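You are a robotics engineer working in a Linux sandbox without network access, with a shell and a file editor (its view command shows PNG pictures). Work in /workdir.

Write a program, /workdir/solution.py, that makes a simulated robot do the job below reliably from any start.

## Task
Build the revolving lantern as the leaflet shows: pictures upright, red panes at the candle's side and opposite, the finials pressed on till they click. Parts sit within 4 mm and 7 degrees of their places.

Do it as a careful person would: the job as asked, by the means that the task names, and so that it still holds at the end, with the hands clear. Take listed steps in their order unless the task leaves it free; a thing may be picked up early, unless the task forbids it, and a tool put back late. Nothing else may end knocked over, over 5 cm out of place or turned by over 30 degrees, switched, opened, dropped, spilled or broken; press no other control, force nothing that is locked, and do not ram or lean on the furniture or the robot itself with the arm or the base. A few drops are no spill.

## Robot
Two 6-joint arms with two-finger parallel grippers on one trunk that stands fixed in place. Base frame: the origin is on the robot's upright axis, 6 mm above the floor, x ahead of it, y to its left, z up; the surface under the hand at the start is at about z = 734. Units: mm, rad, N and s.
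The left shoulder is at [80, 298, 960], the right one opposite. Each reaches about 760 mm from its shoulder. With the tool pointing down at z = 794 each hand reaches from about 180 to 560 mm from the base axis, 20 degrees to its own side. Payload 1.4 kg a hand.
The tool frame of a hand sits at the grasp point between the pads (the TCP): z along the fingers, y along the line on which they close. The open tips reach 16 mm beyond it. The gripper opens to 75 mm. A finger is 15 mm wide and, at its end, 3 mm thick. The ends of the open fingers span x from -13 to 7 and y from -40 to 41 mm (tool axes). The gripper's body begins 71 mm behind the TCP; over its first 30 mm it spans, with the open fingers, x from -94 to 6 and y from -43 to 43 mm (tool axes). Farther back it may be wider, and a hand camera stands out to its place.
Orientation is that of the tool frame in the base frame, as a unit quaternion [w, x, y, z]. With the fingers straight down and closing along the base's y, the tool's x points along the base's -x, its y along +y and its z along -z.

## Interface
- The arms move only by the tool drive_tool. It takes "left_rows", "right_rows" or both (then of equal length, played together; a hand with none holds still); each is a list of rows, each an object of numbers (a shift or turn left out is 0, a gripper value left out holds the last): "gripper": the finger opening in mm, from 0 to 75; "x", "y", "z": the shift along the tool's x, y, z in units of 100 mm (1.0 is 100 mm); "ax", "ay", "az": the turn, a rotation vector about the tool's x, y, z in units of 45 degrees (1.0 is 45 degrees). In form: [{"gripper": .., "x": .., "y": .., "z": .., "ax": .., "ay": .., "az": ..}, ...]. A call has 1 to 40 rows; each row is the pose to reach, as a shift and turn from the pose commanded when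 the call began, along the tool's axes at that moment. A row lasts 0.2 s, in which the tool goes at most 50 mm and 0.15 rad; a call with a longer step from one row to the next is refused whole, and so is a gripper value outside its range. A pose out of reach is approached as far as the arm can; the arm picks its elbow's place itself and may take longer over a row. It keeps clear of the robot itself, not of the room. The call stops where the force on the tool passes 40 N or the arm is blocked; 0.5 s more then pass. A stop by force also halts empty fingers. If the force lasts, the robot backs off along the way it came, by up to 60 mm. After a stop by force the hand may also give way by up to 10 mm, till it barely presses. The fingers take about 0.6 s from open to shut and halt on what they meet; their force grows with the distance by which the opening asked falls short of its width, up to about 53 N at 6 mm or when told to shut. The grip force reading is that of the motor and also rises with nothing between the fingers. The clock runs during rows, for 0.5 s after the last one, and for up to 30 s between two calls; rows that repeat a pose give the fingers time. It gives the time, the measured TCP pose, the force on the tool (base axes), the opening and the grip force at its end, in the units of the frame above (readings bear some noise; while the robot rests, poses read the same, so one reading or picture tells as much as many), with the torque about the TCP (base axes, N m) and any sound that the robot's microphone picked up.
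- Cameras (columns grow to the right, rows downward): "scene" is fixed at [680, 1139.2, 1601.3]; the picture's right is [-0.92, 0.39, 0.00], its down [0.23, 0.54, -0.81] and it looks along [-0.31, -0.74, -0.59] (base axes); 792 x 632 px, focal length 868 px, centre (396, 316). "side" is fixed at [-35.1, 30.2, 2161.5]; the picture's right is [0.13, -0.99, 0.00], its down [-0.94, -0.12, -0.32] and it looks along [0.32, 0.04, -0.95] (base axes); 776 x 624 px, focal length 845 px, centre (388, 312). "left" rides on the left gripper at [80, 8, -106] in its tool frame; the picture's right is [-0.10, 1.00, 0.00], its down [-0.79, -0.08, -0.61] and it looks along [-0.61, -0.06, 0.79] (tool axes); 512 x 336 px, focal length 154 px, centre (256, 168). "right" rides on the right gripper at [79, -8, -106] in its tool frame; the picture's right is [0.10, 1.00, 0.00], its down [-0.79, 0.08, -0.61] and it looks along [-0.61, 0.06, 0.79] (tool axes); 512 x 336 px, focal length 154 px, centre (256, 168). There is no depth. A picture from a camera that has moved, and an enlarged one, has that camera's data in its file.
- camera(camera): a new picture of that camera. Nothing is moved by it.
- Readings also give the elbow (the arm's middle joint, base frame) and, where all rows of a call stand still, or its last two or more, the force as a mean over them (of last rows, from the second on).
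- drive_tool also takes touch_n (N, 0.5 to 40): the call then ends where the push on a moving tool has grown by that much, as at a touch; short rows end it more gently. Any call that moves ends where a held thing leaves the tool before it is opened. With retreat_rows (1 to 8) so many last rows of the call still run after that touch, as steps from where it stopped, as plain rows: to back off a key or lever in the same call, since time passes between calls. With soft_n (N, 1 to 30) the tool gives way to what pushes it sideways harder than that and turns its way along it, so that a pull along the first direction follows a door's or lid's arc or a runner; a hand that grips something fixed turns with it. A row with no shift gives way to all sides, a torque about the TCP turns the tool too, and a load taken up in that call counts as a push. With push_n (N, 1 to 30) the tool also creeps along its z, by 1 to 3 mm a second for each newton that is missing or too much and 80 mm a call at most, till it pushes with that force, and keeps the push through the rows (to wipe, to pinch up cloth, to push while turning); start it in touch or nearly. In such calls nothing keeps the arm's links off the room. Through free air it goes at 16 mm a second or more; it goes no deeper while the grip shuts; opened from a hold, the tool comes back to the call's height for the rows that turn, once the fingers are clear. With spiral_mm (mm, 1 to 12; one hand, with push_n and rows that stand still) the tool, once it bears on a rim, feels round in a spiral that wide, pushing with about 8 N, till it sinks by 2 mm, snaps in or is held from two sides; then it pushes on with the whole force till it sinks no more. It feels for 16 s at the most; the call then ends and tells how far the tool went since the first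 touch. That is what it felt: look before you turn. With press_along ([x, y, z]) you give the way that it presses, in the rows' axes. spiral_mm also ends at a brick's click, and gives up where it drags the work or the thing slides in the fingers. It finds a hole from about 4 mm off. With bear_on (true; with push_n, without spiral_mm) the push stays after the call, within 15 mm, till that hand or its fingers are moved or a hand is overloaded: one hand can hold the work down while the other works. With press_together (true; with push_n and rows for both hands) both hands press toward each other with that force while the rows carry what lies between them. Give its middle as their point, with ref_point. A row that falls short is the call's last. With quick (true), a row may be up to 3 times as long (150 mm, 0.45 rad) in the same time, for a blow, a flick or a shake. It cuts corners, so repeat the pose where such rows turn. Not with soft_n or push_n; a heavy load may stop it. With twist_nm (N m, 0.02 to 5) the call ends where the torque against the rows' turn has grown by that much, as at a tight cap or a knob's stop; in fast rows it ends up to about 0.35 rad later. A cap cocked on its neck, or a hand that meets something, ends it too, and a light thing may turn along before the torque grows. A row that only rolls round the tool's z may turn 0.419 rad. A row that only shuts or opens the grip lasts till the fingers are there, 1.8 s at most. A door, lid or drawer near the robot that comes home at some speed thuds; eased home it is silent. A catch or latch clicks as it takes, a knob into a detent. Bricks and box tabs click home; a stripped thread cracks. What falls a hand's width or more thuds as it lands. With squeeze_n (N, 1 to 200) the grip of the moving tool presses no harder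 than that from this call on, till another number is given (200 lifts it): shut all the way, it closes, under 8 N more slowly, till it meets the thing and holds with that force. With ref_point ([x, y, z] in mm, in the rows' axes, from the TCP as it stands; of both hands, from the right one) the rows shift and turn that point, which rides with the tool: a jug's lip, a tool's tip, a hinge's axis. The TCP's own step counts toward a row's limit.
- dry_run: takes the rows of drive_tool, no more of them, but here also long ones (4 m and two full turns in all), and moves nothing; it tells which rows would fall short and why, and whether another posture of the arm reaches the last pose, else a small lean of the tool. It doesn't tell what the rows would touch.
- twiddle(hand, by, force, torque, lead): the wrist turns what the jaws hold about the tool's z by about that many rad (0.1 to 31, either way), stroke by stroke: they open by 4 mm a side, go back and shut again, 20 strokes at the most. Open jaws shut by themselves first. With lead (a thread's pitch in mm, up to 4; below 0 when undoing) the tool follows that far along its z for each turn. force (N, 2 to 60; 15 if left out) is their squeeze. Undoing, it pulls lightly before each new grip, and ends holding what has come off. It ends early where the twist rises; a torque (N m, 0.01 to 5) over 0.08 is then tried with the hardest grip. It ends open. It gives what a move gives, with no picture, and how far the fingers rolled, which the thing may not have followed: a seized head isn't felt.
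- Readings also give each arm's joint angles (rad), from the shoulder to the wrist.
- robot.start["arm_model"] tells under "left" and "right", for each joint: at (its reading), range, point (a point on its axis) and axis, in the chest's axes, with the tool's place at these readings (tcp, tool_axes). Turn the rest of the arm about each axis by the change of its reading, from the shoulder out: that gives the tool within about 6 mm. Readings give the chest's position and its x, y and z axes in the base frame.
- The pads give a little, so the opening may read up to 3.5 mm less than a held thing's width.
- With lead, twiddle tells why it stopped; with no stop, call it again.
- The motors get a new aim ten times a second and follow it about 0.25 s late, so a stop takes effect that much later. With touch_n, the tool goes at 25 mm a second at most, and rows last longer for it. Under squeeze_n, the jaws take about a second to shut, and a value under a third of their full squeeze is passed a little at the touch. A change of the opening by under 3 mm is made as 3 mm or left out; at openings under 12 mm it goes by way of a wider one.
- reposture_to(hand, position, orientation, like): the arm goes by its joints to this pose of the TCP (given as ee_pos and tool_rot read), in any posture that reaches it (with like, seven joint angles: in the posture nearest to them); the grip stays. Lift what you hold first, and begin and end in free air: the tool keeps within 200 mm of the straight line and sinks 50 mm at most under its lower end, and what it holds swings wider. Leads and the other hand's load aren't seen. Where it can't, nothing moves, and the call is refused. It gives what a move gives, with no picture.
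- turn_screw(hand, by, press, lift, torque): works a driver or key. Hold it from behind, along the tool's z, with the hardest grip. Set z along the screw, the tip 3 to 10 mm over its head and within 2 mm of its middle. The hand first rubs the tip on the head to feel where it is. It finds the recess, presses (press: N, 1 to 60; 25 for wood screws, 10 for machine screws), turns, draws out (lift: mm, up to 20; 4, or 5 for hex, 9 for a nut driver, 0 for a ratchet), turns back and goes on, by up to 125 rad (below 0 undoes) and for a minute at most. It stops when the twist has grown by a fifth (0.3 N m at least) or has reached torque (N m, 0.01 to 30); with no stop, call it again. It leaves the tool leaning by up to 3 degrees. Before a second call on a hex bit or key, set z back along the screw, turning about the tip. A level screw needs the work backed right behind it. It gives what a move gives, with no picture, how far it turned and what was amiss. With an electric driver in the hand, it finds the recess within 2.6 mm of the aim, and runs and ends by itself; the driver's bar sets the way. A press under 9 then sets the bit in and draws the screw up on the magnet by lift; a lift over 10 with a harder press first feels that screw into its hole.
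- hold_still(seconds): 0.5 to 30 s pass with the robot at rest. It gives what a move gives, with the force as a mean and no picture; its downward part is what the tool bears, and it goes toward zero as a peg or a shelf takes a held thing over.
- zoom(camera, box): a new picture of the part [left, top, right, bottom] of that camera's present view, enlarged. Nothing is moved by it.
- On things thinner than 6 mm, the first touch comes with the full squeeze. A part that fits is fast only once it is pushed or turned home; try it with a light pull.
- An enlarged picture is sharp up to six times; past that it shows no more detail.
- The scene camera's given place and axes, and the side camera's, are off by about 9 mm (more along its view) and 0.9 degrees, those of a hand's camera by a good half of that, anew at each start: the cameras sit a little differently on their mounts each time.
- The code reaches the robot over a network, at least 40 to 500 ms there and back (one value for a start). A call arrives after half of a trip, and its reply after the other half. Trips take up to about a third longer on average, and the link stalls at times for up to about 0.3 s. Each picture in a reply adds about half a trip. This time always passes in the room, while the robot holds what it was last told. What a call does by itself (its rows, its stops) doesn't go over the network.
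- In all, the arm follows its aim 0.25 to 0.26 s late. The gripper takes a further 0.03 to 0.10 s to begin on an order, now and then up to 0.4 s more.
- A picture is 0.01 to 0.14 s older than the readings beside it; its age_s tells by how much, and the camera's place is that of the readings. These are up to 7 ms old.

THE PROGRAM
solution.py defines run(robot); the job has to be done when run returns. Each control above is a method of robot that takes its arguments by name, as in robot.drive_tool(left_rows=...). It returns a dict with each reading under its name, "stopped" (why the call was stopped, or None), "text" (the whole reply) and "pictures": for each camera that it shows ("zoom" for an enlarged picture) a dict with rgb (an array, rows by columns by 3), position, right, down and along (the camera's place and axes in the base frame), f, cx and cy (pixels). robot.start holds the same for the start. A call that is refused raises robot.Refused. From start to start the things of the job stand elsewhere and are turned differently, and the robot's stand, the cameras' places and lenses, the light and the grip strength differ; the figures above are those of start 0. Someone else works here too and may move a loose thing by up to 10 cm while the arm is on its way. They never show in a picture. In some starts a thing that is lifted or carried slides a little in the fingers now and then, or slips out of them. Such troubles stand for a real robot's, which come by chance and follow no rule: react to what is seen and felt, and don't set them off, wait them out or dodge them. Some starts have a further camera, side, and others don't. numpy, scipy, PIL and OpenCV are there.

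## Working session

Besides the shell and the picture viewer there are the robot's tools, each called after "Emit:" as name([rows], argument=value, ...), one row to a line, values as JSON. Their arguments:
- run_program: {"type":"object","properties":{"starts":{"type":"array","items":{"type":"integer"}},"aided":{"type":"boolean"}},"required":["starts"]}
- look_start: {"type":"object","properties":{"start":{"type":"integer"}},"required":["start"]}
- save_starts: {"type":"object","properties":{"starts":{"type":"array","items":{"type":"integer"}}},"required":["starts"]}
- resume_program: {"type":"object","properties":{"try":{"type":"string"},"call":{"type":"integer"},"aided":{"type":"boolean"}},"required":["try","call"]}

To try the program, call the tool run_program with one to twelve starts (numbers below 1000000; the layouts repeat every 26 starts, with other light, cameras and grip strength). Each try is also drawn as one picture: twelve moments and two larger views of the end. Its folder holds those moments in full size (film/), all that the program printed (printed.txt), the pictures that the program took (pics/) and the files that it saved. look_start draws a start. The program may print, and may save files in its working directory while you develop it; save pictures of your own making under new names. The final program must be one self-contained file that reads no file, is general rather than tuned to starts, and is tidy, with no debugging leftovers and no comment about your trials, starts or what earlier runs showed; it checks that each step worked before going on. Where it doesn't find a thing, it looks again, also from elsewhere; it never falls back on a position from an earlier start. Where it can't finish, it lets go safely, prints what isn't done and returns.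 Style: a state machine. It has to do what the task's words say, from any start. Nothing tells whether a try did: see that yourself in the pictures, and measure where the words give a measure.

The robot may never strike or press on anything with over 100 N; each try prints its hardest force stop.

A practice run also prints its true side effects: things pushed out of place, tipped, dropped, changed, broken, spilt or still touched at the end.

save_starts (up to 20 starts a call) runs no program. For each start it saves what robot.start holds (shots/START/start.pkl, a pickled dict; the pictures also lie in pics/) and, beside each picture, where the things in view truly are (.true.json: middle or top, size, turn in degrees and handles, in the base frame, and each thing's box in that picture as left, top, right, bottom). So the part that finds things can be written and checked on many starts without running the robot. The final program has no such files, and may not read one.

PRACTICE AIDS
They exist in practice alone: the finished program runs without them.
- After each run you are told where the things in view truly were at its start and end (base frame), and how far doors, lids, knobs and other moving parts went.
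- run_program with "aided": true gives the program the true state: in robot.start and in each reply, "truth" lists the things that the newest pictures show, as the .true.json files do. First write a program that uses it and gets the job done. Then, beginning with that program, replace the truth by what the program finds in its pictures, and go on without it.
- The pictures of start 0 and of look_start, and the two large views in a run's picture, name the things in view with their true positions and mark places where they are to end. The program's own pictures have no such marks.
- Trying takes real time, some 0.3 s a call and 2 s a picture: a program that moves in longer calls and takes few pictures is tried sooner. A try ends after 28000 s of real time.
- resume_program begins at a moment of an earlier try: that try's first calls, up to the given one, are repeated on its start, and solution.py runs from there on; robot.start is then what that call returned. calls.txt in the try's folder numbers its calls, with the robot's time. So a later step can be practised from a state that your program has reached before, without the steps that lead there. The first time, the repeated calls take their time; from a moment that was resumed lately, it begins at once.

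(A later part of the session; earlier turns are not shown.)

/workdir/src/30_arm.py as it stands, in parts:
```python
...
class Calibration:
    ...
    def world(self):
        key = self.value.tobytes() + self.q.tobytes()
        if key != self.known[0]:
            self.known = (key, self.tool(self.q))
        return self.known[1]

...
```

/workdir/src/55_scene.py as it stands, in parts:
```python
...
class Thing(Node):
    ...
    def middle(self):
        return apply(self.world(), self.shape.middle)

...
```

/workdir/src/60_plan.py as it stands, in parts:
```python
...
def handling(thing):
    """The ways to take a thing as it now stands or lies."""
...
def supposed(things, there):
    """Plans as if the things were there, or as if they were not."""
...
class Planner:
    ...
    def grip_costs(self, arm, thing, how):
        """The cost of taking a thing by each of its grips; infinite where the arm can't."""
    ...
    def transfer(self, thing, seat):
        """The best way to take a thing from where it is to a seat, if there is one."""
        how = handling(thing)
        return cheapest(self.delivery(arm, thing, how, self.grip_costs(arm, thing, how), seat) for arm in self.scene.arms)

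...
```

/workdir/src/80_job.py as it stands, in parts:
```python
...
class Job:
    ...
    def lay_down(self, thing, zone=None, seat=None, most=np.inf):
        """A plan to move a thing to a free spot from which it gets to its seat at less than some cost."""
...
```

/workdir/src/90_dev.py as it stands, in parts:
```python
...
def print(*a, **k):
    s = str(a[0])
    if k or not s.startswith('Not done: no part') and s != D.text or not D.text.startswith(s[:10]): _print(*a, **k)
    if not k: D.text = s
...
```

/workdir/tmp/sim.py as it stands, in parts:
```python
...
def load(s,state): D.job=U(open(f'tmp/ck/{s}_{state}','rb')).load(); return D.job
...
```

```bash
cd /workdir && cat src/80_job.py
```

```text
# ---------------------------------------------------------------- the lantern

class Lantern:
    """The seats of the parts. Pane k stands between posts k and k + 1; the even ones face the candle's side."""

    def __init__(self, base):
        self.base = base

        def seat(name, turns, *where, **sizes):
            return Seat(name, base, functools.partial(*where), turned(turns), **sizes)

        self.candle = seat("the candle's well", 24, self.on_base, *WELL, 5, rims=(15,), spare=4)
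        self.spindle = seat("the centre hole", 24, self.on_base, 0, 0, 6, rims=(14,))
        self.wheel = seat("the spindle", 24, self.on_part, self.spindle, 62, rims=(75, 41), tip=34)
        self.posts = [seat(f"socket {k + 1}", 4, self.on_base, *CORNERS[k], 6, rims=(14,)) for k in range(4)]
        self.panes = [seat(f"side {k + 1}", 2, self.between_posts, k, rims=(147, 124)) for k in range(4)]
        self.frame = seat("the pegs", 4, self.on_pegs, rims=(23,))
        self.finials = [seat(f"peg {k + 1}", 24, self.on_part, self.posts[k], 149, rims=(12,), unsnapped=True)
                        for k in range(4)]

    def seats(self):
        return [self.candle, self.spindle, self.wheel, *self.posts, *self.panes, self.frame, *self.finials]

    def on_base(self, x, y, z):
        return self.base.world() @ shift(x, y, z)

    @staticmethod
    def on_part(seat, height):
        return seat.actual() @ shift(z=height)

    def between_posts(self, k):
        posts = np.array([self.posts[(k + i) % 4].actual() for i in (0, 1)])
        tops, up = apply(posts, 138 * UP), unit(posts[:, :3, 2].sum(0))
        normal = unit(np.cross(up, tops[0] - tops[1]))
        return pose(np.transpose([np.cross(normal, up), normal, up]), tops.mean(0) - 124 * up)

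    def on_pegs(self):
        pegs = np.array([apply(inv(self.base.world()) @ seat.actual(), 160 * UP)[:2] for seat in self.posts]) @ [1, 1j]
        twist = np.angle((pegs / (CORNERS @ [1, 1j])).sum())
        return self.base.world() @ shift(pegs.mean().real, pegs.mean().imag, 144.5) @ turn("z", twist)


# ---------------------------------------------------------------- the job

EASY = 5.0      # a transfer that costs more is strained or crowded, and worth some preparing
RACK_RIM = np.c_[round_rectangle(52, 62, 8), np.full(16, 10)]


class State(enum.Enum):
    SURVEY = enum.auto()
    DECIDE = enum.auto()
    SEARCH = enum.auto()
    CALIBRATE = enum.auto()
    CHOOSE_SITE = enum.auto()
    CLEAR_SITE = enum.auto()
    PLACE_BASE = enum.auto()
    FIT_CANDLE = enum.auto()
    FIT_SPINDLE = enum.auto()
    FIT_WHEEL = enum.auto()
    FIT_POST = enum.auto()
    SORT_PANES = enum.auto()
    FIT_PANE = enum.auto()
    PULL_RACK = enum.auto()
    RETURN_RACK = enum.auto()
    FIT_FRAME = enum.auto()
    FIT_FINIAL = enum.auto()
    PRESS_FINIAL = enum.auto()
    PICK = enum.auto()
    CARRY = enum.auto()
    INSERT = enum.auto()
    LET_GO = enum.auto()
    INSPECT = enum.auto()
    RECOVER = enum.auto()
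    FINISH = enum.auto()
    DONE = enum.auto()


class Job:
    """The state machine. Each state is the method of its name, which returns the next state.

    DECIDE chooses the first of the leaflet's steps that isn't done. That step's state plans one transfer,
    which PICK, CARRY, INSERT and LET_GO carry out. Trouble in any state leads to RECOVER.
    """

    def __init__(self, robot):
        self.robot, self.scene = robot, Scene(robot)
        self.worker = Worker(self.scene)
        self.planner, self.lantern = self.worker.planner, Lantern(self.scene.base)
        self.state = State.SURVEY
        self.plan = self.origin = None      # the transfer in hand, and the seat that its thing came from
        self.deliveries = 0                 # how often that transfer's seat has been tried
        self.troubles = 0                   # since the last thing that worked
        self.visits = collections.Counter()
        self.shifts = collections.Counter()
        self.uncalibrated = list(self.scene.arms)
        self.site = self.table_top = self.rack_home = self.red_panes = None
        self.rack_returned = self.inspected = False

    def run(self):
        while self.state is not State.DONE:
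            self.step()

    def step(self):
        state = self.state
        self.visits[state] += 1
        self.planner.daring = ramp(self.troubles, 1, 4)
        try:
            self.state = getattr(self, state.name.lower())()
        except (Trouble, self.robot.Refused) as trouble:
            print(f"{state.name}: {trouble}")
            self.troubles += 1
            self.state = State.RECOVER if self.troubles < 9 else State.FINISH

    def progress(self):
        self.troubles, self.inspected = 0, False
        return State.DECIDE

    def decide(self):
        lantern = self.lantern
        if self.visits[State.DECIDE] > 160:
            return State.FINISH
        if self.plan and self.plan.arm.held:
            return State.CARRY
        if self.uncalibrated and not self.scene.base.lost:
            return State.CALIBRATE
        if self.missing():
            return State.SEARCH
        if self.site is None:
            return State.CHOOSE_SITE
        if any(seat.part and seat.unsnapped for seat in lantern.finials):
            return State.PRESS_FINIAL
        if all(seat.part for seat in lantern.panes) and self.rack_is_away():
            if self.troubles < 3 or all(seat.part for seat in lantern.finials):
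                return State.RETURN_RACK
        for seats, state in (([self.site], State.CLEAR_SITE), ([lantern.candle], State.FIT_CANDLE),
                             ([lantern.spindle], State.FIT_SPINDLE), ([lantern.wheel], State.FIT_WHEEL),
                             (lantern.posts, State.FIT_POST), (lantern.panes, State.FIT_PANE),
                             ([lantern.frame], State.FIT_FRAME), (lantern.finials, State.FIT_FINIAL)):
            if not all(seat.part for seat in seats):
                return state
        return State.FINISH if self.inspected else State.INSPECT

    # ------------------------------------------------------------ finding things

    def lost(self):
        return [thing for thing in self.scene.things if thing.lost and thing.rests is not None]

    def missing(self):
        """The lost things that the job can't do without."""
        scene = self.scene
        racks = [rack for rack in (scene.post_rack, scene.pane_rack) if len(scene.family(rack)) == 1]
        return [thing for thing in self.lost() if thing not in (scene.leaflet, *racks)]

    def nearest_arm(self, place):
        """The arm nearest to a place, of those whose hand is empty."""
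        return min(self.scene.arms, key=lambda arm: (bool(arm.held), norm(arm.linkage.root - place)))

    def search_with(self, camera):
        view = camera.take()
        self.scene.balance(view)
        for thing in self.lost():
            self.scene.find(view, thing)

    def survey(self):
        for arm in self.scene.arms:
            arm.anchor(self.robot.start)
        self.worker.park(*self.scene.arms)
        for camera in self.scene.fixed:
            self.search_with(camera)
        return State.DECIDE

    def calibrate(self):
        """Views of the base from several postures tell how an arm differs from its readings."""
        scene = self.scene
        arm, good = min(self.uncalibrated, key=lambda a: norm(a.linkage.root - scene.base.middle())), 0
        for number in range(9):
            self.worker.face(arm, [scene.base], roll=0.3 + 0.35 * min(number, 4), margin=50)
            if good == 0:
                scene.check_table()
            good += scene.look([arm.camera], [scene.base]) == [True]
            if number == 0:
                scene.balance(arm.camera.take())
                scene.look_at_fingers(arm)
            if good == 5:
                self.uncalibrated.remove(arm)
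                self.worker.park(arm)
                return self.progress()
        scene.base.lost = True
        raise Trouble(f"the {arm.side} camera does not find the base")

    def trace(self, thing, carrier, world):
        """Looks whether a lost thing is at a pose in a rack or in the lantern."""
        if thing.lost and carrier is not self.scene.table and not carrier.lost:
            arm = self.nearest_arm(world[:3, 3])
            thing.parent, thing.value = carrier, inv(carrier.world()) @ world
            self.worker.face(arm, [thing])
            if not self.scene.seek([arm.camera.take_of(thing.corners(), 30)], thing, carrier, [world]):
                thing.forget()

    def search(self):
        """Looks for lost things where they were handled, with the fixed cameras, and with the hands' from place to place."""
        scene, plan = self.scene, self.plan
        if plan:
            self.trace(plan.thing, self.origin.on, self.origin.goals()[0])
            self.trace(plan.thing, plan.seat.on, plan.goal())
        for camera in scene.fixed:
            if self.missing():
                self.worker.park(*scene.arms)
                self.search_with(camera)
        for x, y in zip(*grid([350, 520], [0, -220, 220, -420, 420])):
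            if self.missing():
                spots = around(80) + [x, y, scene.table_z() + 10]
                arm = self.nearest_arm(spots[0])
                with contextlib.suppress(NoWay):
                    self.worker.park(arm.other)
                    self.worker.travel(arm, self.planner.viewpoint(arm, spots, distance=350, margin=60), 75)
                    self.search_with(arm.camera)
        if self.missing() and not (plan and plan.arm.held):
            raise Trouble("not found: " + ", ".join(thing.name for thing in self.missing()))
        return State.DECIDE if self.inspected else State.INSPECT

    def inspect(self):
        """Looks the lantern over. A seat is open again if its part is amiss in three views."""
        scene, plan, seats = self.scene, self.plan, self.lantern.seats()
        if plan and plan.seat in seats and plan.thing.rides_on(scene.base):
            plan.seat.part = plan.thing
        doubtful, found = [seat for seat in seats if seat.part and not scene.base.lost], {}
        for arm in itertools.islice(itertools.cycle([arm for arm in scene.arms if not arm.held]), 3):
            parts = [seat.part for seat in doubtful if seat.part.rides_on(scene.base)]
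            if parts:
                self.worker.face(arm, parts, margin=40)
                verdicts = scene.look([arm.camera], [scene.base, *parts])[1:]
                found.update((part, verdict) for part, verdict in zip(parts, verdicts) if verdict is not None)
            doubtful = [seat for seat in doubtful if not (found.get(seat.part, seat.part in parts) and seat.holds(seat.part))]
        for seat in doubtful:
            seat.part.lost |= not found.get(seat.part, True)
            seat.part, seat.unsnapped = None, seat in self.lantern.finials
        self.inspected = True
        return State.DECIDE

    # ------------------------------------------------------------ one transfer

    def undertake(self, plan):
        self.plan, self.deliveries = plan, 0
        thing, scene = plan.thing, self.scene
        rims = {scene.post_rack: (14,), scene.pane_rack: (23,)}.get(thing.parent, ())
        self.origin = Seat("the place it came from", thing.parent, thing.parent.world, thing.value[None], rims=rims)
        return State.PICK

    def pick(self):
        self.scene.check_table()
        self.worker.pick(self.plan)
        return State.CARRY

    def carry(self):
        """Takes the held thing to its seat. If it doesn't get in there, it is put back to be taken anew."""
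        arm, thing = self.plan.arm, self.plan.thing
        plan = self.planner.onward(arm, self.plan.seat) if self.deliveries < 3 else None
        if plan is None:
            plan = self.planner.onward(arm, self.origin)
        if plan is None and thing.name != "pane":
            plan = self.planner.onward(arm, self.free_spots(thing))
        if plan is None:
            raise Trouble(f"the {thing.name} can't be put anywhere as it is held")
        self.plan, self.deliveries = plan, self.deliveries + 1
        self.worker.carry(plan)
        return State.INSERT

    def insert(self):
        self.worker.insert(self.plan)
        return State.LET_GO

    def let_go(self):
        self.shifts[self.plan.thing] += 1
        self.worker.leave(self.plan)
        return self.progress()

    # ------------------------------------------------------------ making room

    def loose(self):
        scene = self.scene
        fixtures = scene.base, scene.leaflet, scene.post_rack, scene.pane_rack
        return [thing for thing in scene.known() if thing.parent is scene.table and thing not in fixtures]

    def inside_table(self, places):
        """How far places are within the outline of all that first stood on the table."""
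        return -(places[..., :2] @ self.table_top[:, :2].T + self.table_top[:, 2]).max(-1)

    def free_spots(self, thing, zone=None):
        """A seat on the table: places outside a zone of balls where a thing is in nobody's way."""
        scene, here = self.scene, inv(self.scene.table.world()) @ thing.world()
        here = thing.rests[np.argmax(thing.rests[:, 2, 2] * here[2, 2] + np.sin(tilt_of(thing.rests)) * np.sin(tilt_of(here)))]
        if tilt_of(here) > 0.8:
            here = here @ turn("z", np.arctan2(here[2, 1], here[2, 0]) - np.arctan2(*thing.world()[2, 1::-1]))
        x, y = grid(np.arange(220, 600, 12), np.arange(-560, 600, 12))
        middle = apply(here, thing.shape.middle)
        radius = norm((apply(here, thing.shape.corners) - middle)[:, :2]).max()
        balls = np.c_[x, y, 0 * x + scene.table_z(), 0 * x + radius][:, None]
        with supposed([scene.outline], there=thing is not scene.base):
            room = self.planner.gap(balls, [thing])
        if zone is not None:
            room = np.minimum(room, (cdist(balls[:, 0, :2], zone[:, :2]) - zone[:, 3]).min(1) - radius)
        inside = self.inside_table(balls[:, 0]) - 0.4 * radius
        costs = 4 * ramp(room + radius / 4, 60, 20) + 2 * ramp(inside, 25, 0) + norm(balls[:, 0, :3] - thing.middle()) / 400
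        left, best = np.flatnonzero((room + radius / 4 > 22) & (inside > 0)), []
        while len(left) and len(best) < 40:
            best.append(left[costs[left].argmin()])
            left = left[np.hypot(x[left] - x[best[-1]], y[left] - y[best[-1]]) > 40]
        spot, angle = grid(np.array(best, int), ALL_WAYS[::2])
        turns = shift(x[spot], y[spot]) @ turn("z", angle) @ shift(*-middle[:2]) @ here
        return Seat("a free spot", scene.table, scene.table.world, turns, costs[spot])

    def lay_down(self, thing, zone=None, seat=None, most=np.inf):
        """A plan to move a thing to a free spot from which it gets to its seat at less than some cost."""
        spots, outline = self.free_spots(thing, zone), self.scene.outline
        place = {"finial": (56, 56, 155), "top frame": (0, 0, 145), "vane wheel": (0, 0, 110)}.get(thing.name, (0, 0, 25))
        seat = seat or Seat("its seat", outline, outline.world, shift(*place) @ turned(24), rims=(23,))
        with supposed([outline], there=thing.name == "finial"):
            onward = self.planner.prospects(thing, spots.goals(), seat)
        spots.costs = spots.costs + np.where(onward < most, 2 * onward, np.inf if zone is None else 50)
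        return self.planner.transfer(thing, spots)

    def set_aside(self, zone, margin):
        """A plan to move one loose thing away from a zone of balls, if there is any."""
        things = [thing for thing in self.loose() if thing.gap(zone) < margin]
        plan = first(self.lay_down(thing, zone) for thing in things)
        if things and plan is None:
            raise Trouble(f"the {things[0].name} can't be moved out of the way")
        return plan

    def draw_nearer(self, thing):
        """Hooks the base or the pane rack and draws it a little toward an arm, or first clears its way."""
        arm, how = self.nearest_arm(thing.middle()), hooking(thing)
        costs = self.planner.grip_costs(arm, thing, how)
        way = 60 * unit((arm.linkage.root - thing.middle()) * [1, 1, 0])
        if not np.isfinite(costs.min()) or self.shifts[thing] > 4:
            raise Trouble(f"the {thing.name} is out of reach")
        if clearing := self.set_aside(moved(shift(*0.7 * way) @ thing.world(), thing.shape.balls), 5):
            return self.undertake(clearing)
        self.shifts[thing] += 1
        self.scene.check_table()
        self.worker.drag(Transfer(costs.min(), arm, thing, how, how.grips[costs.argmin()]), way)
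        return self.progress()

    def choose_site(self):
        """Finds a place for the base that both arms reach, clear of the racks."""
        scene = self.scene
        on_table = [thing for thing in scene.known() if thing.parent is scene.table]
        self.table_top = ConvexHull(np.vstack([thing.corners()[:, :2] for thing in on_table])).equations
        x, y = grid(np.arange(320, 470, 10), np.arange(-60, 120, 10))
        sites = shift(x, y)
        balls = moved(scene.table.world() @ sites, scene.base.shape.balls)
        room = self.planner.gap(balls, [scene.base, *self.loose()])
        costs = ((x - 365) / 60) ** 2 + (y / 70) ** 2 + 12 * ramp(room, 70, 10) ** 2
        costs += 0.5 * sum(thing.gap(balls) < 22 for thing in self.loose())
        best = costs.argmin()
        angle, quarter = grid([0, -0.1, 0.1], SQUARE_WAYS)
        self.site = Seat("the site", scene.table, scene.table.world, sites[best] @ turn("z", angle + quarter), 10 * np.abs(angle))
        scene.outline.parent, scene.outline.value = scene.table, sites[best]
        return State.CLEAR_SITE

    def clear_site(self):
        """Moves what lies on the site, and finials that the lantern would keep the hands from."""
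        scene = self.scene

        def blocked(finial):
            with supposed([scene.outline], there=True), supposed([scene.base, scene.spindle, *scene.posts], there=False):
                return all(self.planner.grip_costs(arm, finial, handling(finial)).min() > EASY - 1 for arm in scene.arms)

        plan = self.set_aside(moved(scene.outline.world(), scene.base.shape.balls), 18) or first(
            self.lay_down(finial, most=EASY - 1) for finial in scene.finials if self.shifts[finial] < 2 and blocked(finial))
        return self.undertake(plan) if plan else State.PLACE_BASE

    def place_base(self):
        plan = self.planner.transfer(self.scene.base, self.site)
        return self.undertake(plan) if plan else self.draw_nearer(self.scene.base)

    # ------------------------------------------------------------ the leaflet's steps

    def unused(self, things):
        return [thing for thing in things if all(seat.part is not thing for seat in self.lantern.seats())]

    def handiest(self, choices):
        """Of (things, seat) pairs, the first easy transfer, or else the cheapest one."""
        plans = []
        for things, seat in choices:
            plans.append(cheapest(self.planner.transfer(thing, seat) for thing in things))
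            if plans[-1] and plans[-1].cost < EASY:
                return plans[-1]
        return cheapest(plans)

    def fit(self, things, *seats):
        """Plans to bring one of the things to one of the seats, or first to a handier place on the table."""
        things = self.unused(things)
        plan = self.handiest((things, seat) for seat in seats)
        loose = [thing for thing in things if thing.parent is not self.scene.post_rack and self.shifts[thing] < 4]
        if plan is None or plan.cost > EASY:
            plan = first(self.lay_down(thing, seat=seats[0], most=EASY - 1) for thing in loose) or plan
        plan = plan or first(self.lay_down(thing, seat=seats[0]) for thing in loose)
        if plan is None:
            for thing in loose:
                thing.lost |= thing.parent is self.scene.table
            raise Trouble(f"no {things[0].name} can be brought to {seats[0].name}")
        return self.undertake(plan)

    def open_seats(self, seats, supply):
        """The seats without a part, those first that are farthest from the arm beside the supply."""
        root = self.nearest_arm(supply.middle()).linkage.root
        return sorted((seat for seat in seats if not seat.part), key=lambda seat: -norm(seat.where()[:3, 3] - root))

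    def fit_candle(self):
        return self.fit([self.scene.candle], self.lantern.candle)

    def fit_spindle(self):
        return self.fit([self.scene.spindle], self.lantern.spindle)

    def fit_wheel(self):
        return self.fit([self.scene.wheel], self.lantern.wheel)

    def fit_post(self):
        return self.fit(self.scene.posts, *self.open_seats(self.lantern.posts, self.scene.post_rack))

    def sort_panes(self):
        """Looks at the panes in their rack till two of them are clearly the red ones."""
        scene, arm = self.scene, self.nearest_arm(self.scene.pane_rack.middle())
        samples = [[0.5] * 3 for _ in scene.panes]
        for _ in range(5):
            spots = np.vstack([apply(pane.world(), PANE_GROUND[::4]) for pane in scene.panes])
            self.worker.travel(arm, self.planner.viewpoint(arm, spots, scene.panes, margin=45), 75)
            if not scene.identify(arm.camera, scene.pane_rack, scene.pane_rack.world() @ shift(y=[0, -12, 12])):
                raise Trouble("the pane rack is not where it was")
            view = arm.camera.take_of(spots, 40)
            for pane, sample in zip(scene.panes, samples):
                if scene.observe([view], pane):
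                    sample += list(scene.redness(view, pane))
            redness = np.array([np.mean(sample) for sample in samples])
            if np.diff(np.sort(redness))[1] > 0.4:
                self.red_panes = [scene.panes[k] for k in np.argsort(redness)[2:]]
                return self.progress()
        raise Trouble("the panes' colours are not clear")

    def panes_for(self, seat):
        red = seat in self.lantern.panes[::2]
        return [pane for pane in self.unused(self.scene.panes) if (pane in self.red_panes) == red]

    def fit_pane(self):
        if self.red_panes is None:
            return State.SORT_PANES
        plan = self.handiest((self.panes_for(seat), seat) for seat in self.open_seats(self.lantern.panes, self.scene.pane_rack))
        if plan and (plan.cost < EASY or self.troubles or self.rack_is_away()):
            return self.undertake(plan)
        return State.PULL_RACK

    def fit_frame(self):
        return self.fit([self.scene.frame], self.lantern.frame)

    def fit_finial(self):
        seats = sorted((seat for seat in self.lantern.finials if not seat.part), key=lambda seat: -seat.where()[0, 3])
        return self.fit(self.scene.finials, *seats)

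    def press_finial(self):
        """A finial that lay on its side needs a new grip to be pressed home."""
        self.worker.press_home(next(seat for seat in self.lantern.finials if seat.part and seat.unsnapped))
        return self.progress()

    # ------------------------------------------------------------ a pane rack that stands too far away

    def rack_is_away(self):
        off = np.zeros(6) if self.rack_home is None else to_step(inv(self.rack_home) @ self.scene.pane_rack.value)
        mm, rad = (42, 0.44) if self.rack_returned else (20, 0.25)
        return norm(off[:2]) > mm or abs(off[5]) > rad

    def plan_slide(self, goals, costs):
        """The best way to slide the pane rack to one of some poses on the table, once loose things are cleared."""
        scene, rack = self.scene, self.scene.pane_rack
        goals, costs = goals[np.argsort(costs)[:160]], np.sort(costs)[:160]
        ways = scene.table.world() @ np.array([between(rack.value, goal, np.linspace(0.2, 1, 7)) for goal in goals])
        zones = moved(ways, RACK_RIM).reshape(len(goals), -1, 4)
        costs += self.planner.crowding(self.planner.gap(zones, scene.family(rack) + self.loose()))
        costs += 2 * sum(thing.gap(zones) < 8 for thing in self.loose())
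        with supposed(self.loose(), there=False):
            return self.planner.transfer(rack, Seat("the rack's place", scene.table, scene.table.world, goals, costs))

    def slide_rack(self, plan, home):
        """Slides the pane rack, or first clears its way."""
        way = between(plan.thing.world(), plan.goal(), np.linspace(0, 1, 12))
        hand = self.planner.all_balls(plan.arm, plan.arm.solve(way @ plan.grip)).reshape(-1, 4)
        hand = hand[hand[:, 2] - hand[:, 3] < self.scene.table_z() + 30]
        if clearing := self.set_aside(np.vstack([moved(way[1:], RACK_RIM).reshape(-1, 4), hand]), 6):
            return self.undertake(clearing)
        self.scene.check_table()
        self.worker.slide(plan, way)
        self.rack_returned = home
        return self.progress()

    def pull_rack(self):
        """Draws the rack nearer, to where the panes that are still in it can be taken."""
        scene, rack = self.scene, self.scene.pane_rack
        if self.rack_home is None:
            self.rack_home = rack.value
        x, y = (self.nearest_arm(rack.middle()).linkage.root - rack.middle())[:2]
        way, far, angle = grid(np.arctan2(y, x) + np.linspace(-1, 1, 7), np.arange(25, 330, 20), np.linspace(-0.5, 0.5, 5))
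        goals = shift(far * np.cos(way), far * np.sin(way)) @ rack.value @ turn("z", angle)
        costs = far / 100 + np.abs(angle) + np.where(self.inside_table(goals[:, :3, 3]) > 50, 0, np.inf)
        for seat in self.open_seats(self.lantern.panes, rack):
            for pane in self.panes_for(seat):
                if pane.parent is rack:
                    costs += np.minimum(self.planner.prospects(pane, scene.table.world() @ goals @ pane.value, seat), 20) / 2
        plan = self.plan_slide(goals, costs)
        return self.slide_rack(plan, home=False) if plan else self.draw_nearer(rack)

    def return_rack(self):
        """Slides the rack back to where it stood, or as near to that as the arm reaches."""
        way, far, angle = grid(ALL_WAYS[::3], [4, 18, 32], [0, -0.17, 0.17, -0.34, 0.34])
        plan = self.plan_slide(self.rack_home @ shift(far * np.cos(way), far * np.sin(way)) @ turn("z", angle),
                               (far / 18) ** 2 + (angle / 0.2) ** 2)
        if plan is None:
            raise Trouble("the pane rack can't be slid back")
        return self.slide_rack(plan, home=True)

    # ------------------------------------------------------------ trouble, and the end

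    def recover(self):
        """Finds out what the hands still hold and lifts them clear."""
        self.inspected = False
        for arm in self.scene.arms:
            self.worker.back_off(arm)
        return State.SEARCH

    def finish(self):
        """Sets down what a hand still holds, takes the hands away and tells what isn't done."""
        for arm in self.scene.arms:
            with contextlib.suppress(Trouble, self.robot.Refused):
                self.worker.back_off(arm)
                if plan := arm.held and first(self.planner.onward(arm, seat) for seat in (self.origin, self.free_spots(arm.held))):
                    self.worker.set_down(plan)
                self.worker.park(arm)
        for seat in self.lantern.seats():
            if not seat.part:
                print(f"Not done: no part sits at {seat.name}.")
            elif seat.unsnapped:
                print(f"Not done: the finial on {seat.name} has not clicked.")
        if self.rack_is_away():
            print("Not done: the pane rack is not back in its place.")
        return State.DONE


def run(robot):
    Job(robot).run()
```

```bash
cd /workdir && cat tmp/par.sh tmp/sim.py; sleep 500; cat tmp/o1.txt tmp/o2.txt
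```

```text
#!/bin/bash
# par.sh script a b : runs script on starts a..b in two halves
export OMP_NUM_THREADS=1; m=$(( ($2+$3)/2 ))
python3 $1 $(seq $2 $m) > tmp/o1.txt 2>&1 & python3 $1 $(seq $((m+1)) $3) > tmp/o2.txt 2>&1; wait; cat tmp/o1.txt tmp/o2.txt | cut -c1-230
# kinematic dry run of the whole job with perfect sight
exec(open('tmp/lib.py').read())
import os
OFFLINE=True; STOP_AT=os.environ.get('STOP','')
exec(open('src/90_dev.py').read())
LOG=[]
def log(*a): LOG.append(' '.join(map(str,a)))
class Kin:
    class Refused(Exception): pass
    def __init__(s,st): s.start=st
def send(arm,aims,opening=None,**k):
    D.n+=1; D.t+=len(aims)*.2+.8
    if opening is not None: arm.opening=opening or D.width
def follow(arm,path,opening=None,**k):
    send(arm,path,opening); arm.calibration.q=np.array(path[-1]); arm.commanded=arm.linkage.tool(arm.q); arm.heard+='click'*bool(np.any(k.get('push',0)))
    if arm.held is D.job.scene.pane_rack: pass
Arm.send,Arm.follow=send,follow
Scene.look=lambda S,c,things,*a,**k:[True]*len(things)
Scene.identify=lambda *a,**k:True
Scene.observe=Scene.seek=Arm.anchor=lambda *a:True
Scene.redness=lambda S,v,p:[1-S.panes.index(p)%2]*20
Scene.check_table=Camera.take_of=Scene.look_at_fingers=Scene.balance=Camera.take=Job.search_with=lambda *a:None
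@hook(Worker,'grasp')
def _(old,W,plan,*a): D.width=plan.how.width-1; return old(W,plan,*a)
exec(open('tmp/simfix.py').read()) if os.path.exists('tmp/simfix.py') else 0
Job.lost=lambda j:[]
@hook(Job,'step')
def _(old,job):
    D.job=job; D.steps+=1
    if job.state.name not in D.saved and not os.environ.get('FROM'):
        D.saved.add(job.state.name); P(open(f'tmp/ck/{D.s}_{job.state.name}','wb')).dump(job)
    if D.steps>330: log('TROUBLE LOOP',job.state.name); job.state=State.DONE
    else: old(job)
def load(s,state): D.job=U(open(f'tmp/ck/{s}_{state}','rb')).load(); return D.job
def fresh(s):
    S=true_scene(s); extra=pickle.load(open('tmp/extra.pkl','rb'))[s]
    if extra['leaflet'] is not None: S.leaflet.put(S.table,shift(z=S.table_z())@extra['leaflet'],np.zeros(6))
    for f in S.finials:
        for T in extra['finials']+[shift(x,-250)@f.rests[s%12+1] for x in (300,370,420)]:
            T=shift(*T[:2,3],S.table_z())@turn('z',yaw_of(T))@f.rests[int(T[2,2]<.5)]@shift(z=12*(T[2,2]<.5))
            if f.lost and min(norm(g.middle()-apply(T,f.shape.middle)) for g in S.known())>30: f.put(S.table,T,np.zeros(6))
    S0=globals()['Scene']; globals()['Scene']=lambda r:S; job=Job(Proxy()); globals()['Scene']=S0
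    for o in S.arms+S.fixed+[a.camera for a in S.arms]:
        o.robot=job.robot
        if hasattr(o,'whole'): o.whole.rgb=o.whole.light=None
    return job
D.robot=Kin(None)
for s in map(int,sys.argv[1:]):
    job=load(s,os.environ['FROM']) if os.environ.get('FROM') else fresh(s)
    D.n=D.t=D.steps=0; LOG.clear(); t0=time.time(); D.s=s; D.saved=set(); out=io.StringIO()
    with contextlib.redirect_stdout(out): job.run()
    open(f'tmp/sim{s}.txt','w').write('\n'.join(LOG))
    print(s,'t=%.0f cpu=%.0f'%(D.t,time.time()-t0),' '.join(('RACK' if 'rack' in l else l.split()[1][:2])+('L' if 'left' in l else 'R')+l.split()[-1].split('.')[0] for l in LOG if l.startswith('GRASP') and (l.split()[1] in ('finial','HOOK','top') or 'rack' in l or float(l.split()[-1])>3)),'FAIL' if 'Not done' in out.getvalue() else '',set(l[8:] for l in LOG if l.startswith('TROUBLE')) or '',flush=True)
0 t=960 cpu=34 fiL4 paL3 toL0 fiL2 fiR0 fiL2 fiL0 fiR7 fiL1 fiL0 fiR5 fiL1 fiR0  
1 t=991 cpu=39 fiL2 fiL3 fiR5 fiL3 RACKL2 RACKL0 toL0 fiR2 fiR0 fiL1 fiL0 fiL1 fiR0 fiL1 fiL0  
2 t=999 cpu=30 fiL4 fiR6 fiL3 paL3 toL50 RACKL1 RACKL0 toL0 fiR1 fiR0 fiL1 fiL0 fiL1 fiL0 fiR4 fiR1 fiL0  
3 t=944 cpu=30 fiL4 fiL6 fiL5 RACKL2 RACKL0 toL0 fiR1 fiR0 fiL1 fiL0 fiL1 fiL0 fiL1 fiR0  
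4 t=873 cpu=28 paL3 toL51 RACKL2 RACKL0 toL0 fiR1 fiR0 fiR4 fiL0 fiR1 fiR0 fiR4 fiR1 fiL0  
5 t=1074 cpu=50 fiR3 fiL4 toL50 HOL3 paL3 HOL2 paL3 toL53 RACKL3 RACKL2 toL0 fiR1 fiR0 fiL1 fiL0 fiR6 fiR1 fiL0 fiR4 fiL1 fiL0  {'the left arm has no free way'}
6 t=940 cpu=58 fiR2 toL51 HOL2 HOL2 toL52 RACKL2 RACKL2 toL0 fiR1 fiR0 fiL1 fiL0 fiR4 fiR1 fiR0 FAIL {'no finial can be brought to peg 4'}
7 t=958 cpu=32 fiL3 fiR3 paL4 RACKL2 RACKL0 toL0 fiL3 fiR0 fiL1 fiL0 fiR4 fiL0 fiR5 fiL1 fiL0  
8 t=922 cpu=25 fiL3 fiL3 fiR3 RACKL1 RACKL0 toL0 fiL1 fiR0 fiL1 fiL0 fiL1 fiL0 fiL4 fiR0  
9 t=973 cpu=31 fiR1 fiL3 fiR4 fiL5 vaR4 RACKL2 RACKL0 toL0 fiR0 fiL1 fiL0 fiL1 fiL0 fiL1 fiL0  
10 t=954 cpu=34 fiL4 fiR3 fiR12 RACKL1 RACKL0 toL0 fiR1 fiR0 fiL1 fiL0 fiL1 fiL0 fiR2 fiR0  {'the left arm has no free way'}
11 t=924 cpu=29 fiL3 fiL6 RACKL3 RACKL0 toL0 fiR1 fiR0 fiL1 fiL0 fiL1 fiR0 fiR3 fiL0  
12 t=834 cpu=25 fiR3 toL0 fiR1 fiR0 fiL1 fiL0 fiR1 fiL0 fiR1 fiR0  
13 t=893 cpu=30 fiL4 fiL3 RACKL2 RACKL0 toL0 fiL2 fiR0 fiL1 fiL0 fiL1 fiL0 fiR3 fiR0  
14 t=914 cpu=30 fiL4 RACKL2 RACKL0 toL0 fiR1 fiR0 fiL1 fiL0 fiR2 fiR0 fiR4 fiR1 fiL0  
15 t=895 cpu=29 fiR3 paL3 RACKL2 RACKL0 toL0 fiR1 fiR0 fiR4 fiL0 fiR4 fiL0 fiL3 fiL1 fiL0  
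16 t=843 cpu=28 toL0 fiR1 fiL0 fiL1 fiL0 fiR1 fiL0 fiR4 fiL1 fiL0  
17 t=1086 cpu=70 fiL4 HOL7 toL51 HOL4 HOL3 toL52 HOL3 HOL2 paL3 RACKL2 toL52 RACKL11 toL0 fiR1 fiR0 fiL1 fiL0 fiR3 fiR1 fiR0 fiR4 fiR1 fiR0  {'the left arm has no free way'}
18 t=842 cpu=35 fiL4 fiL4 poR3 toL0 fiL2 fiR0 fiL1 fiL0 fiL1 fiL0 FAIL {'no finial can be brought to peg 4'}
19 t=897 cpu=49 fiR3 RACKL3 RACKL0 toL0 fiR1 fiR0 fiL1 fiL0 fiR4 fiL1 fiR0 FAIL {'the left arm has no free way', 'no finial can be brought to peg 4'}
20 t=982 cpu=37 fiR2 fiR3 fiL4 HOL2 RACKL3 RACKL1 toL0 fiR1 fiR0 fiL1 fiL0 fiL1 fiL0 fiR4 fiR1 fiR0  
21 t=871 cpu=27 fiL2 RACKL2 RACKL0 toL0 fiL1 fiL0 fiR1 fiR0 fiR1 fiR0 fiR4 fiR1 fiL0  
22 t=861 cpu=23 fiL3 RACKL1 RACKL0 toL0 fiR1 fiR0 fiL1 fiL0 fiR1 fiR4 fiL1 fiR0  
23 t=897 cpu=26 fiL3 paL3 RACKL3 RACKL0 toL0 fiR1 fiR0 fiL1 fiL0 fiR2 fiL0 fiR4 fiR1 fiL0  
24 t=947 cpu=44 fiL2 toL54 HOL2 RACKL3 RACKL0 toR0 fiR1 fiR0 fiL1 fiL0 fiR2 fiL0 fiR4 fiR0  {'the left arm has no free way'}
25 t=1032 cpu=49 fiL6 HOL0 HOL4 toL51 HOL4 paL4 HOL2 paL4 RACKL3 RACKL4 toL0 fiR1 fiR0 fiL1 fiL0 fiL4 fiR0 fiL1 fiL0  {'the left arm has no free way'}
```

```bash
cd /workdir && cat tmp/ed.py tmp/lib.py; grep -n "GRASP fin\|INSERT fin\|TROUBLE\|INSERT base\|GRASP pane rack" tmp/sim6.txt | cut -c1-150 | head -20; echo; grep -n "GRASP fin\|INSERT fin\|TROUBLE\|INSERT base\|GRASP pane rack" tmp/sim19.txt | cut -c1-150 | head -20
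cat > tmp/q1.py <<'E'
import sys; A=sys.argv[1:]; sys.argv=sys.argv[:1]
exec(open('tmp/sim.py').read())
for s in A:
    job=load(int(s),'FIT_FINIAL'); S=job.scene; P_=job.planner
    print(s,'base',S.base.middle(),'rack',S.pane_rack.middle(), 'prack', S.post_rack.middle())
    for f in S.finials:
        how=handling(f)
        print(f.middle(), f.world()[:3,2], [round(P_.grip_costs(a,f,how).min(),1) for a in S.arms], [ (lambda p: p and round(p.cost,1))(P_.transfer(f,se)) for se in job.lantern.finials], (lambda p:p and p.cost)(job.lay_down(f,seat=job.lantern.finials[3])))
    job=load(int(s),'PLACE_BASE'); S=job.scene; P_=job.planner
    for f in S.finials:
        with supposed([S.outline], there=True), supposed([S.base, S.spindle, *S.posts], there=False):
            print('  before',f.middle(),[round(P_.grip_costs(a,f,handling(f)).min(),1) for a in S.arms])
E
OMP_NUM_THREADS=1 python3 tmp/q1.py 6 19
```

```text
def sub(f,a,b,n=1):
    p='/workdir/src/'+f if '/' not in f else f; s=open(p).read()
    assert s.count(a)>=1,('missing',f,a[:70]); assert n!=1 or s.count(a)==1,('many',f,a[:70])
    open(p,'w').write(s.replace(a,b))
def block(f,a,b,new):
    """replace from a up to (not including) b"""
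    p='/workdir/src/'+f; s=open(p).read(); i=s.index(a); j=s.index(b,i+1) if b else len(s)
    open(p,'w').write(s[:i]+new+s[j:])
import sys,json,pickle,glob,time
sys.path+=['tmp']; from mont import mont
exec(compile(''.join(open(f).read() for f in sorted(glob.glob('src/[1-8][0-9]_*.py'))),'solution.py','exec'))
np.set_printoptions(linewidth=200,suppress=True,precision=2)
class Fake:
    def __init__(s,start): s.start=start
def overlay(view,matches,k=1):
    im=cv2.resize((255*(view.rgb[:,:,::-1]/255)**.7).astype(np.uint8),None,fx=k,fy=k)
    for m in matches:
        for T,c in ((m.expected,(255,0,0)),(m.pose,(0,255,0))):
            for p in (view.pixels(apply(T,m.outline(T)[0]))+.5)*k-.5: cv2.circle(im,tuple(np.round(p*16).astype(int).tolist()),9,c,-1,cv2.LINE_AA,4)
    return im
def true_pose(t):
    T=shift(*t['centre'])@turn('z',np.radians(t['yaw']))
    if t['name']=='finial' and t['tilt']>30: T=T@turn('y',-np.radians(t['tilt']))
    return T@shift(z=-t['size'][2]/2)
def true_scene(s):
    st=pickle.load(open(f'shots/{s}/start.pkl','rb')); S=Scene(Fake(st))
    tr=list({(t['name'],tuple(t['centre'])):t for f in sorted(glob.glob(f'shots/{s}/pics/*.true.json'))[::-1] for t in json.load(open(f))['things']}.values())
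    g=lambda n:[true_pose(t) for t in tr if t['name']==n]; z=g('lantern base')[0][2,3]; S.table.value=shift(z=z); sg=spread(.1,.001)
    for t,n in((S.base,'lantern base'),(S.frame,'top frame'),(S.wheel,'vane wheel'),(S.candle,'battery candle')): t.put(S.table,g(n)[0],sg)
    for t,T in zip(S.finials,g('finial')): t.put(S.table,T,sg)
    S.post_rack.put(S.table,g('spindle')[0]@shift(110,0,-8),sg); P=g('lantern pane'); T=P[0].copy(); T[:3,3]=np.mean(P,0)[:3,3]-8*UP; S.pane_rack.put(S.table,T,sg)
    return S
20:GRASP finial right [398. -86. 744.] lean 0 cost 2.7
29:INSERT finial a free spot [ 310.5 -187.3  743. ] lean -0 q [ 0.63  0.35  2.08  0.7   0.   -1.46]
47:INSERT base the site [360.  30. 734.] lean 20 q [-0.65  0.47  1.83  0.54 -0.21 -0.62]
317:GRASP pane rack left [590.2 264.3 749.6] lean 25 cost 2.9
376:GRASP pane rack left [548.7 281.9 749.6] lean 40 cost 2.0
409:GRASP finial right [ 292. -403.  744.] lean -32 cost 1.5
419:INSERT finial peg 2 [416. -26. 889.] lean 56 q [0.79 0.12 1.88 0.23 0.44 0.32]
430:GRASP finial right [416. -26. 904.] lean 16 cost 0.4
441:GRASP finial left [ 304.  -176.   743.4] lean 32 cost 1.1
452:INSERT finial peg 3 [416.  86. 889.] lean -56 q [-0.12  0.67  1.28  1.38  0.97 -1.32]
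463:GRASP finial left [416.  86. 904.] lean 16 cost 0.2
474:GRASP finial right [ 254. -264.  744.] lean -8 cost 4.1
483:INSERT finial a free spot [ 375.3 -181.5  743. ] lean -8 q [ 0.38  0.73  1.46  1.08  0.02 -0.14]
491:GRASP finial right [ 364.  -188.   743.4] lean 32 cost 1.2
501:INSERT finial peg 1 [304. -26. 889.] lean -56 q [ 1.33  0.37  1.76  1.03  0.98 -1.54]
512:GRASP finial right [304. -26. 904.] lean 8 cost 0.3
524:TROUBLE no finial can be brought to peg 4
530:TROUBLE no finial can be brought to peg 4
536:TROUBLE no finial can be brought to peg 4
542:TROUBLE no finial can be brought to peg 4

37:GRASP finial right [351. -53. 740.] lean 8 cost 3.7
46:INSERT finial a free spot [ 298.5 -199.3  739. ] lean 8 q [ 0.52  0.3   2.16  0.68 -0.14 -1.57]
65:INSERT base the site [350.  10. 730.] lean 10 q [-0.91  0.59  1.63  0.77  0.11  0.65]
281:GRASP pane rack left [667.5 337.2 745.6] lean 40 cost 3.2
340:GRASP pane rack left [604.  280.7 745.6] lean 25 cost 0.7
373:GRASP finial right [ 315. -119.  740.] lean -32 cost 1.5
383:INSERT finial peg 1 [406. -46. 885.] lean 56 q [0.77 0.05 1.98 0.19 0.42 0.3 ]
394:GRASP finial right [406. -46. 900.] lean 16 cost 0.3
406:GRASP finial left [ 292.  -188.   739.4] lean 32 cost 1.1
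416:TROUBLE the left arm has no free way
420:INSERT finial peg 2 [406.  66. 885.] lean -56 q [-0.18  0.63  1.36  1.26  0.98 -1.42]
431:GRASP finial left [406.  66. 900.] lean 16 cost 0.3
442:GRASP finial right [ 240.1 -250.   739.8] lean -8 cost 4.2
451:INSERT finial a free spot [ 298.5 -211.3  739. ] lean -8 q [ 0.15  0.38  2.1   0.7  -0.13  1.19]
459:GRASP finial left [ 292.  -200.   739.4] lean 32 cost 1.1
470:INSERT finial peg 3 [294.  66. 885.] lean -56 q [-1.31  0.48  1.64  1.39 -0.93  1.12]
481:GRASP finial right [294.  66. 900.] lean 16 cost 0.3
493:TROUBLE no finial can be brought to peg 4
499:TROUBLE no finial can be brought to peg 4
505:TROUBLE no finial can be brought to peg 4
6 base [360.  30. 744.] rack [658.2 260.7 749.6] prack [ 522.8 -323.6  745.5]
[ 304.  -176.   743.4] [-0.5  0.9  0. ] [np.float64(0.1), np.float64(0.3)] [np.float64(1.1), np.float64(1.7), np.float64(1.0), np.float64(1.1)] 3.5351982416118473
[ 254. -264.  744.] [-0.7 -0.7  0. ] [np.float64(inf), np.float64(0.3)] [None, None, None, None] 4.1100060700897805
[ 292. -403.  744.] [ 0.9 -0.3  0. ] [np.float64(inf), np.float64(0.1)] [np.float64(1.6), np.float64(1.5), np.float64(2.0), np.float64(1.5)] 4.3093464312707335
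[ 199.9 -306.5  743.8] [ 0.5 -0.9  0. ] [np.float64(inf), np.float64(inf)] [None, None, None, None] None
  before [ 304.  -176.   743.4] [np.float64(0.1), np.float64(0.3)]
19 base [350.  10. 740.] rack [663.5 336.8 745.6] prack [ 496.7 -222.9  741.5]
[ 292.  -188.   739.4] [-0.5  0.9  0. ] [np.float64(0.1), np.float64(0.2)] [np.float64(2.7), np.float64(1.1), np.float64(1.1), np.float64(1.1)] 3.9933198648801786
[ 315. -119.  740.] [ 0.9 -0.5  0. ] [np.float64(0.8), np.float64(0.2)] [np.float64(1.5), np.float64(2.0), np.float64(1.5), np.float64(1.6)] 4.745680327464052
[ 236. -118.  740.] [0.1 1.  0. ] [np.float64(inf), np.float64(inf)] [None, None, None, None] None
[ 240.1 -250.   739.8] [-0.8 -0.7  0. ] [np.float64(inf), np.float64(0.4)] [None, None, None, None] 4.259047303511397
  before [ 292.  -188.   739.4] [np.float64(0.1), np.float64(0.3)]
```

```bash
cd /workdir && cat > tmp/q2.py <<'E'
import sys; A=sys.argv[1:]; sys.argv=sys.argv[:1]
exec(open('tmp/sim.py').read())
for s in range(26):
    job=load(s,'CHOOSE_SITE'); S=job.scene; P_=job.planner
    for f in S.finials+[S.candle,S.wheel,S.frame,S.base]:
        c=[round(P_.grip_costs(a,f,handling(f)).min(),1) for a in S.arms]
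        if f.middle()[0]<250 or min(c)>3: print(s,f.name,S.finials.index(f) if f in S.finials else '',f.middle(), f.world()[:3,2],*c)
E
OMP_NUM_THREADS=1 python3 tmp/q2.py; ls shots/6/pics shots/32/pics; python3 -c "
import cv2
a=cv2.imread('shots/6/pics/000_scene.png'); b=cv2.imread('shots/6/pics/000_right.png')
print(a.shape,b.shape)
import numpy as np
b=cv2.resize(b,(a.shape[1],int(b.shape[0]*a.shape[1]/b.shape[1])))
cv2.imwrite('tmp/a.png',np.vstack([a[:450],b]))"
```

```text
0 finial 2 [ 249. -133.  743.] [-0.6 -0.8  0. ] 0.2 0.2
2 finial 0 [248.  15. 757.] [-0.3 -1.   0. ] 0.2 0.2
5 vane wheel  [ 246. -318.  765.] [0. 0. 1.] 1.1 0.5
6 finial 3 [ 199.9 -306.5  743.8] [ 0.5 -0.9  0. ] inf inf
8 top frame  [231. 511. 751.] [0. 0. 1.] 0.1 inf
9 finial 1 [374.  -2. 748.] [0.1 1.  0. ] 4.3 3.1
10 finial 3 [ 242.7 -134.3  755.8] [ 0. -1.  0.] inf 4.4
11 finial 1 [242.  12. 741.] [1. 0. 0.] 0.5 0.6
14 finial 0 [244. -80. 759.] [-1.  -0.1  0. ] 2.3 2.6
17 finial 2 [ 269. -227.  748.] [-0.9 -0.4  0. ] inf inf
18 finial 2 [458.  36. 743.] [-0.4  0.9  0. ] 3.5 inf
19 finial 2 [ 236. -118.  740.] [0.1 1.  0. ] inf inf
20 finial 3 [ 227.4 -270.8  751.8] [-0.8  0.6  0. ] inf 0.3
21 finial 2 [ 248. -231.  743.] [0.9 0.3 0. ] inf 0.5
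24 finial 2 [ 246. -256.  742.] [-0.1 -1.   0. ] 1.9 2.0
25 base  [540.  88. 757.] [0. 0. 1.] inf inf
shots/32/pics:
000_left.json
000_left.png
000_left.true.json
000_right.json
000_right.png
000_right.true.json
000_scene.json
000_scene.png
000_scene.true.json
000_side.json
000_side.png
000_side.true.json

shots/6/pics:
000_left.json
000_left.png
000_left.true.json
000_right.json
000_right.png
000_right.true.json
000_scene.json
000_scene.png
000_scene.true.json
000_side.json
000_side.png
000_side.true.json
(632, 792, 3) (336, 512, 3)
```

View /workdir/tmp/a.png

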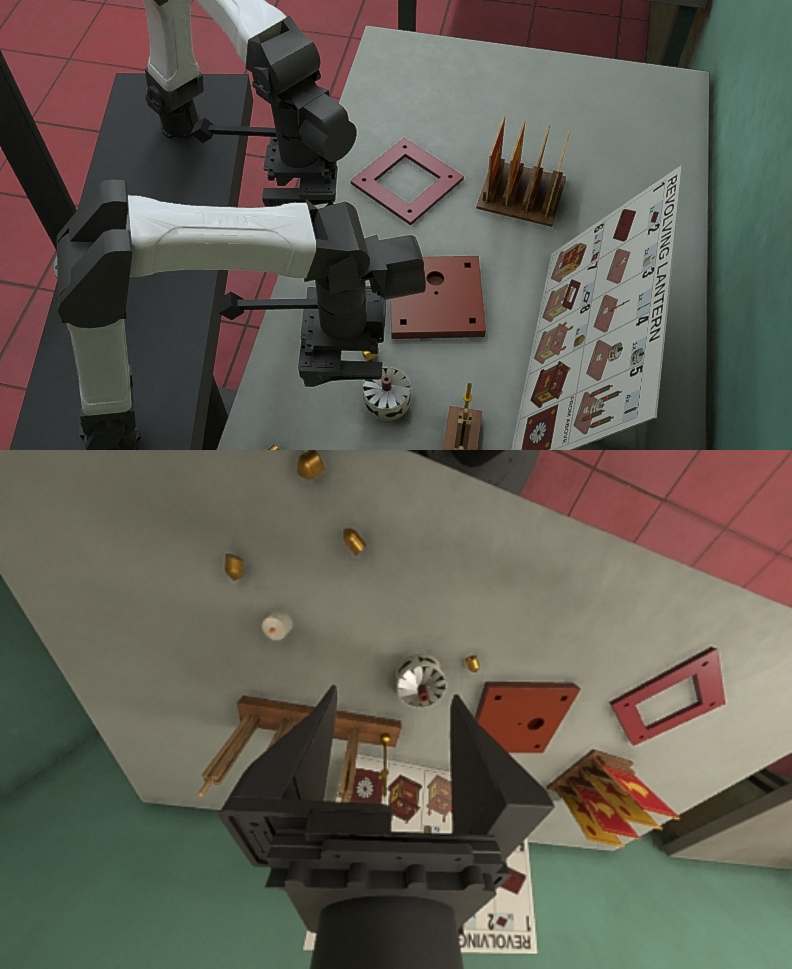

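```bash
cd /workdir; cat solution.py | head -60; cat tmp/x1.py; ls runs | tail -12
```

```text
"""Builds the revolving lantern.

Units are mm, rad, N and s. Poses are 4x4 matrices; most helpers also take stacks of them.

One Kalman filter holds the arms' calibration, the cameras' mounts and the pose of every thing.
It is fed by fitting the edges of the parts' models to enlarged pictures. While one hand fits a
part, the other hand's camera watches from the side. The job itself is the state machine in Job.
"""
import contextlib
import dataclasses
import enum
import functools
import itertools
import typing

import cv2
import numpy as np
from scipy.sparse.csgraph import dijkstra
from scipy.spatial import ConvexHull
from scipy.spatial.distance import cdist
from scipy.spatial.transform import Rotation

PI = np.pi
UP = np.array([0.0, 0.0, 1.0])


class Trouble(Exception):
    """A step did not work."""


# ---------------------------------------------------------------- geometry

def pose(rotation=None, place=(0, 0, 0)):
    rotation = np.eye(3) if rotation is None else rotation
    place = np.asarray(place, float)
    T = np.zeros(np.broadcast_shapes(rotation.shape[:-2], place.shape[:-1]) + (4, 4))
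    T[..., :3, :3], T[..., :3, 3], T[..., 3, 3] = rotation, place, 1
    return T


def shift(x=0.0, y=0.0, z=0.0):
    return pose(None, np.stack(np.broadcast_arrays(x, y, z), -1))


def turn(axis, angle):
    """A turn about the axis 'x', 'y' or 'z'."""
    k = "xyz".index(axis)
    i, j = (k + 1) % 3, (k + 2) % 3
    T = np.zeros(np.shape(angle) + (4, 4))
    T[..., k, k] = T[..., 3, 3] = 1
    T[..., i, i] = T[..., j, j] = np.cos(angle)
    T[..., j, i] = np.sin(angle)
    T[..., i, j] = -T[..., j, i]
    return T


def inv(T):
    R = np.swapaxes(T[..., :3, :3], -1, -2)
    return pose(R, -(R @ T[..., :3, 3:])[..., 0])


np.set_printoptions(linewidth=200, suppress=True, precision=1)
def run(robot):
    S=Scene(robot); arm=S.arms[0]
    def rows(Ts): return [dict(zip(("x","y","z","ax","ay","az"),map(float,s))) for s in to_step(inv(arm.commanded)@np.array(Ts))/spread(100,PI/4)]
    home=np.array([0,.3,1.4,1.2,0,0]); 
    def probe(tag):
        e=[]
        for s in (1,-1):
            arm.glide([home+s*.1,home]); e.append(arm.q-home)
        print(tag,1000*np.mean(e,0))
    def est(r):
        tau=arm.linkage.jacobian(arm.q).T@np.r_[np.array(r.get('left_mean force',r['left_ft_force']))/1000,r['left_moment']]
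        return arm.q-tau/STIFFNESS
    probe('clean')
    for k in range(3):
        r=robot.hold_still(seconds=1); arm.note(r); print('est-cmd',1000*(est(r)-arm.linkage.joints(arm.commanded)[0]),'q-cmd',1000*(arm.q-arm.linkage.joints(arm.commanded)[0]))
    q=np.array([-1.15,0.48,1.65,0.9,-0.02,0.77])
    for mode in ('measured','reposture'):
        arm.glide([q-[0,.3,0,-.3,0,0],q],30); print(arm.heard.count('out of reach'))
        arm.commanded=arm.linkage.tool(arm.q)
        if mode=='reposture':
            for dz in (0,40):
                if dz: arm.line(shift(z=dz)@arm.tool(),10); arm.commanded=arm.linkage.tool(arm.q)
                r=robot.hold_still(seconds=.5); t=r['time_s']
                try:
                    r=robot.reposture_to(hand='left',position=r['left_ee_pos'],orientation=r['left_tool_rot'],like=r['left_joint angles']); q0=arm.q; arm.note(r); print('ok',r['time_s']-t,1000*(arm.q-q0),arm.opening,[l for l in r['text'].split('\n') if '_' not in l[:7]]); break
                except robot.Refused as e: print('refused',e)
        arm.glide([q-[0,.3,0,-.3,0,0]]); probe(mode)
011_start9
012_start0
013_start1
013_start13
013_start15
013_start18
013_start2
013_start3
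013_start7
013_start9
014_start2
015_start0
```

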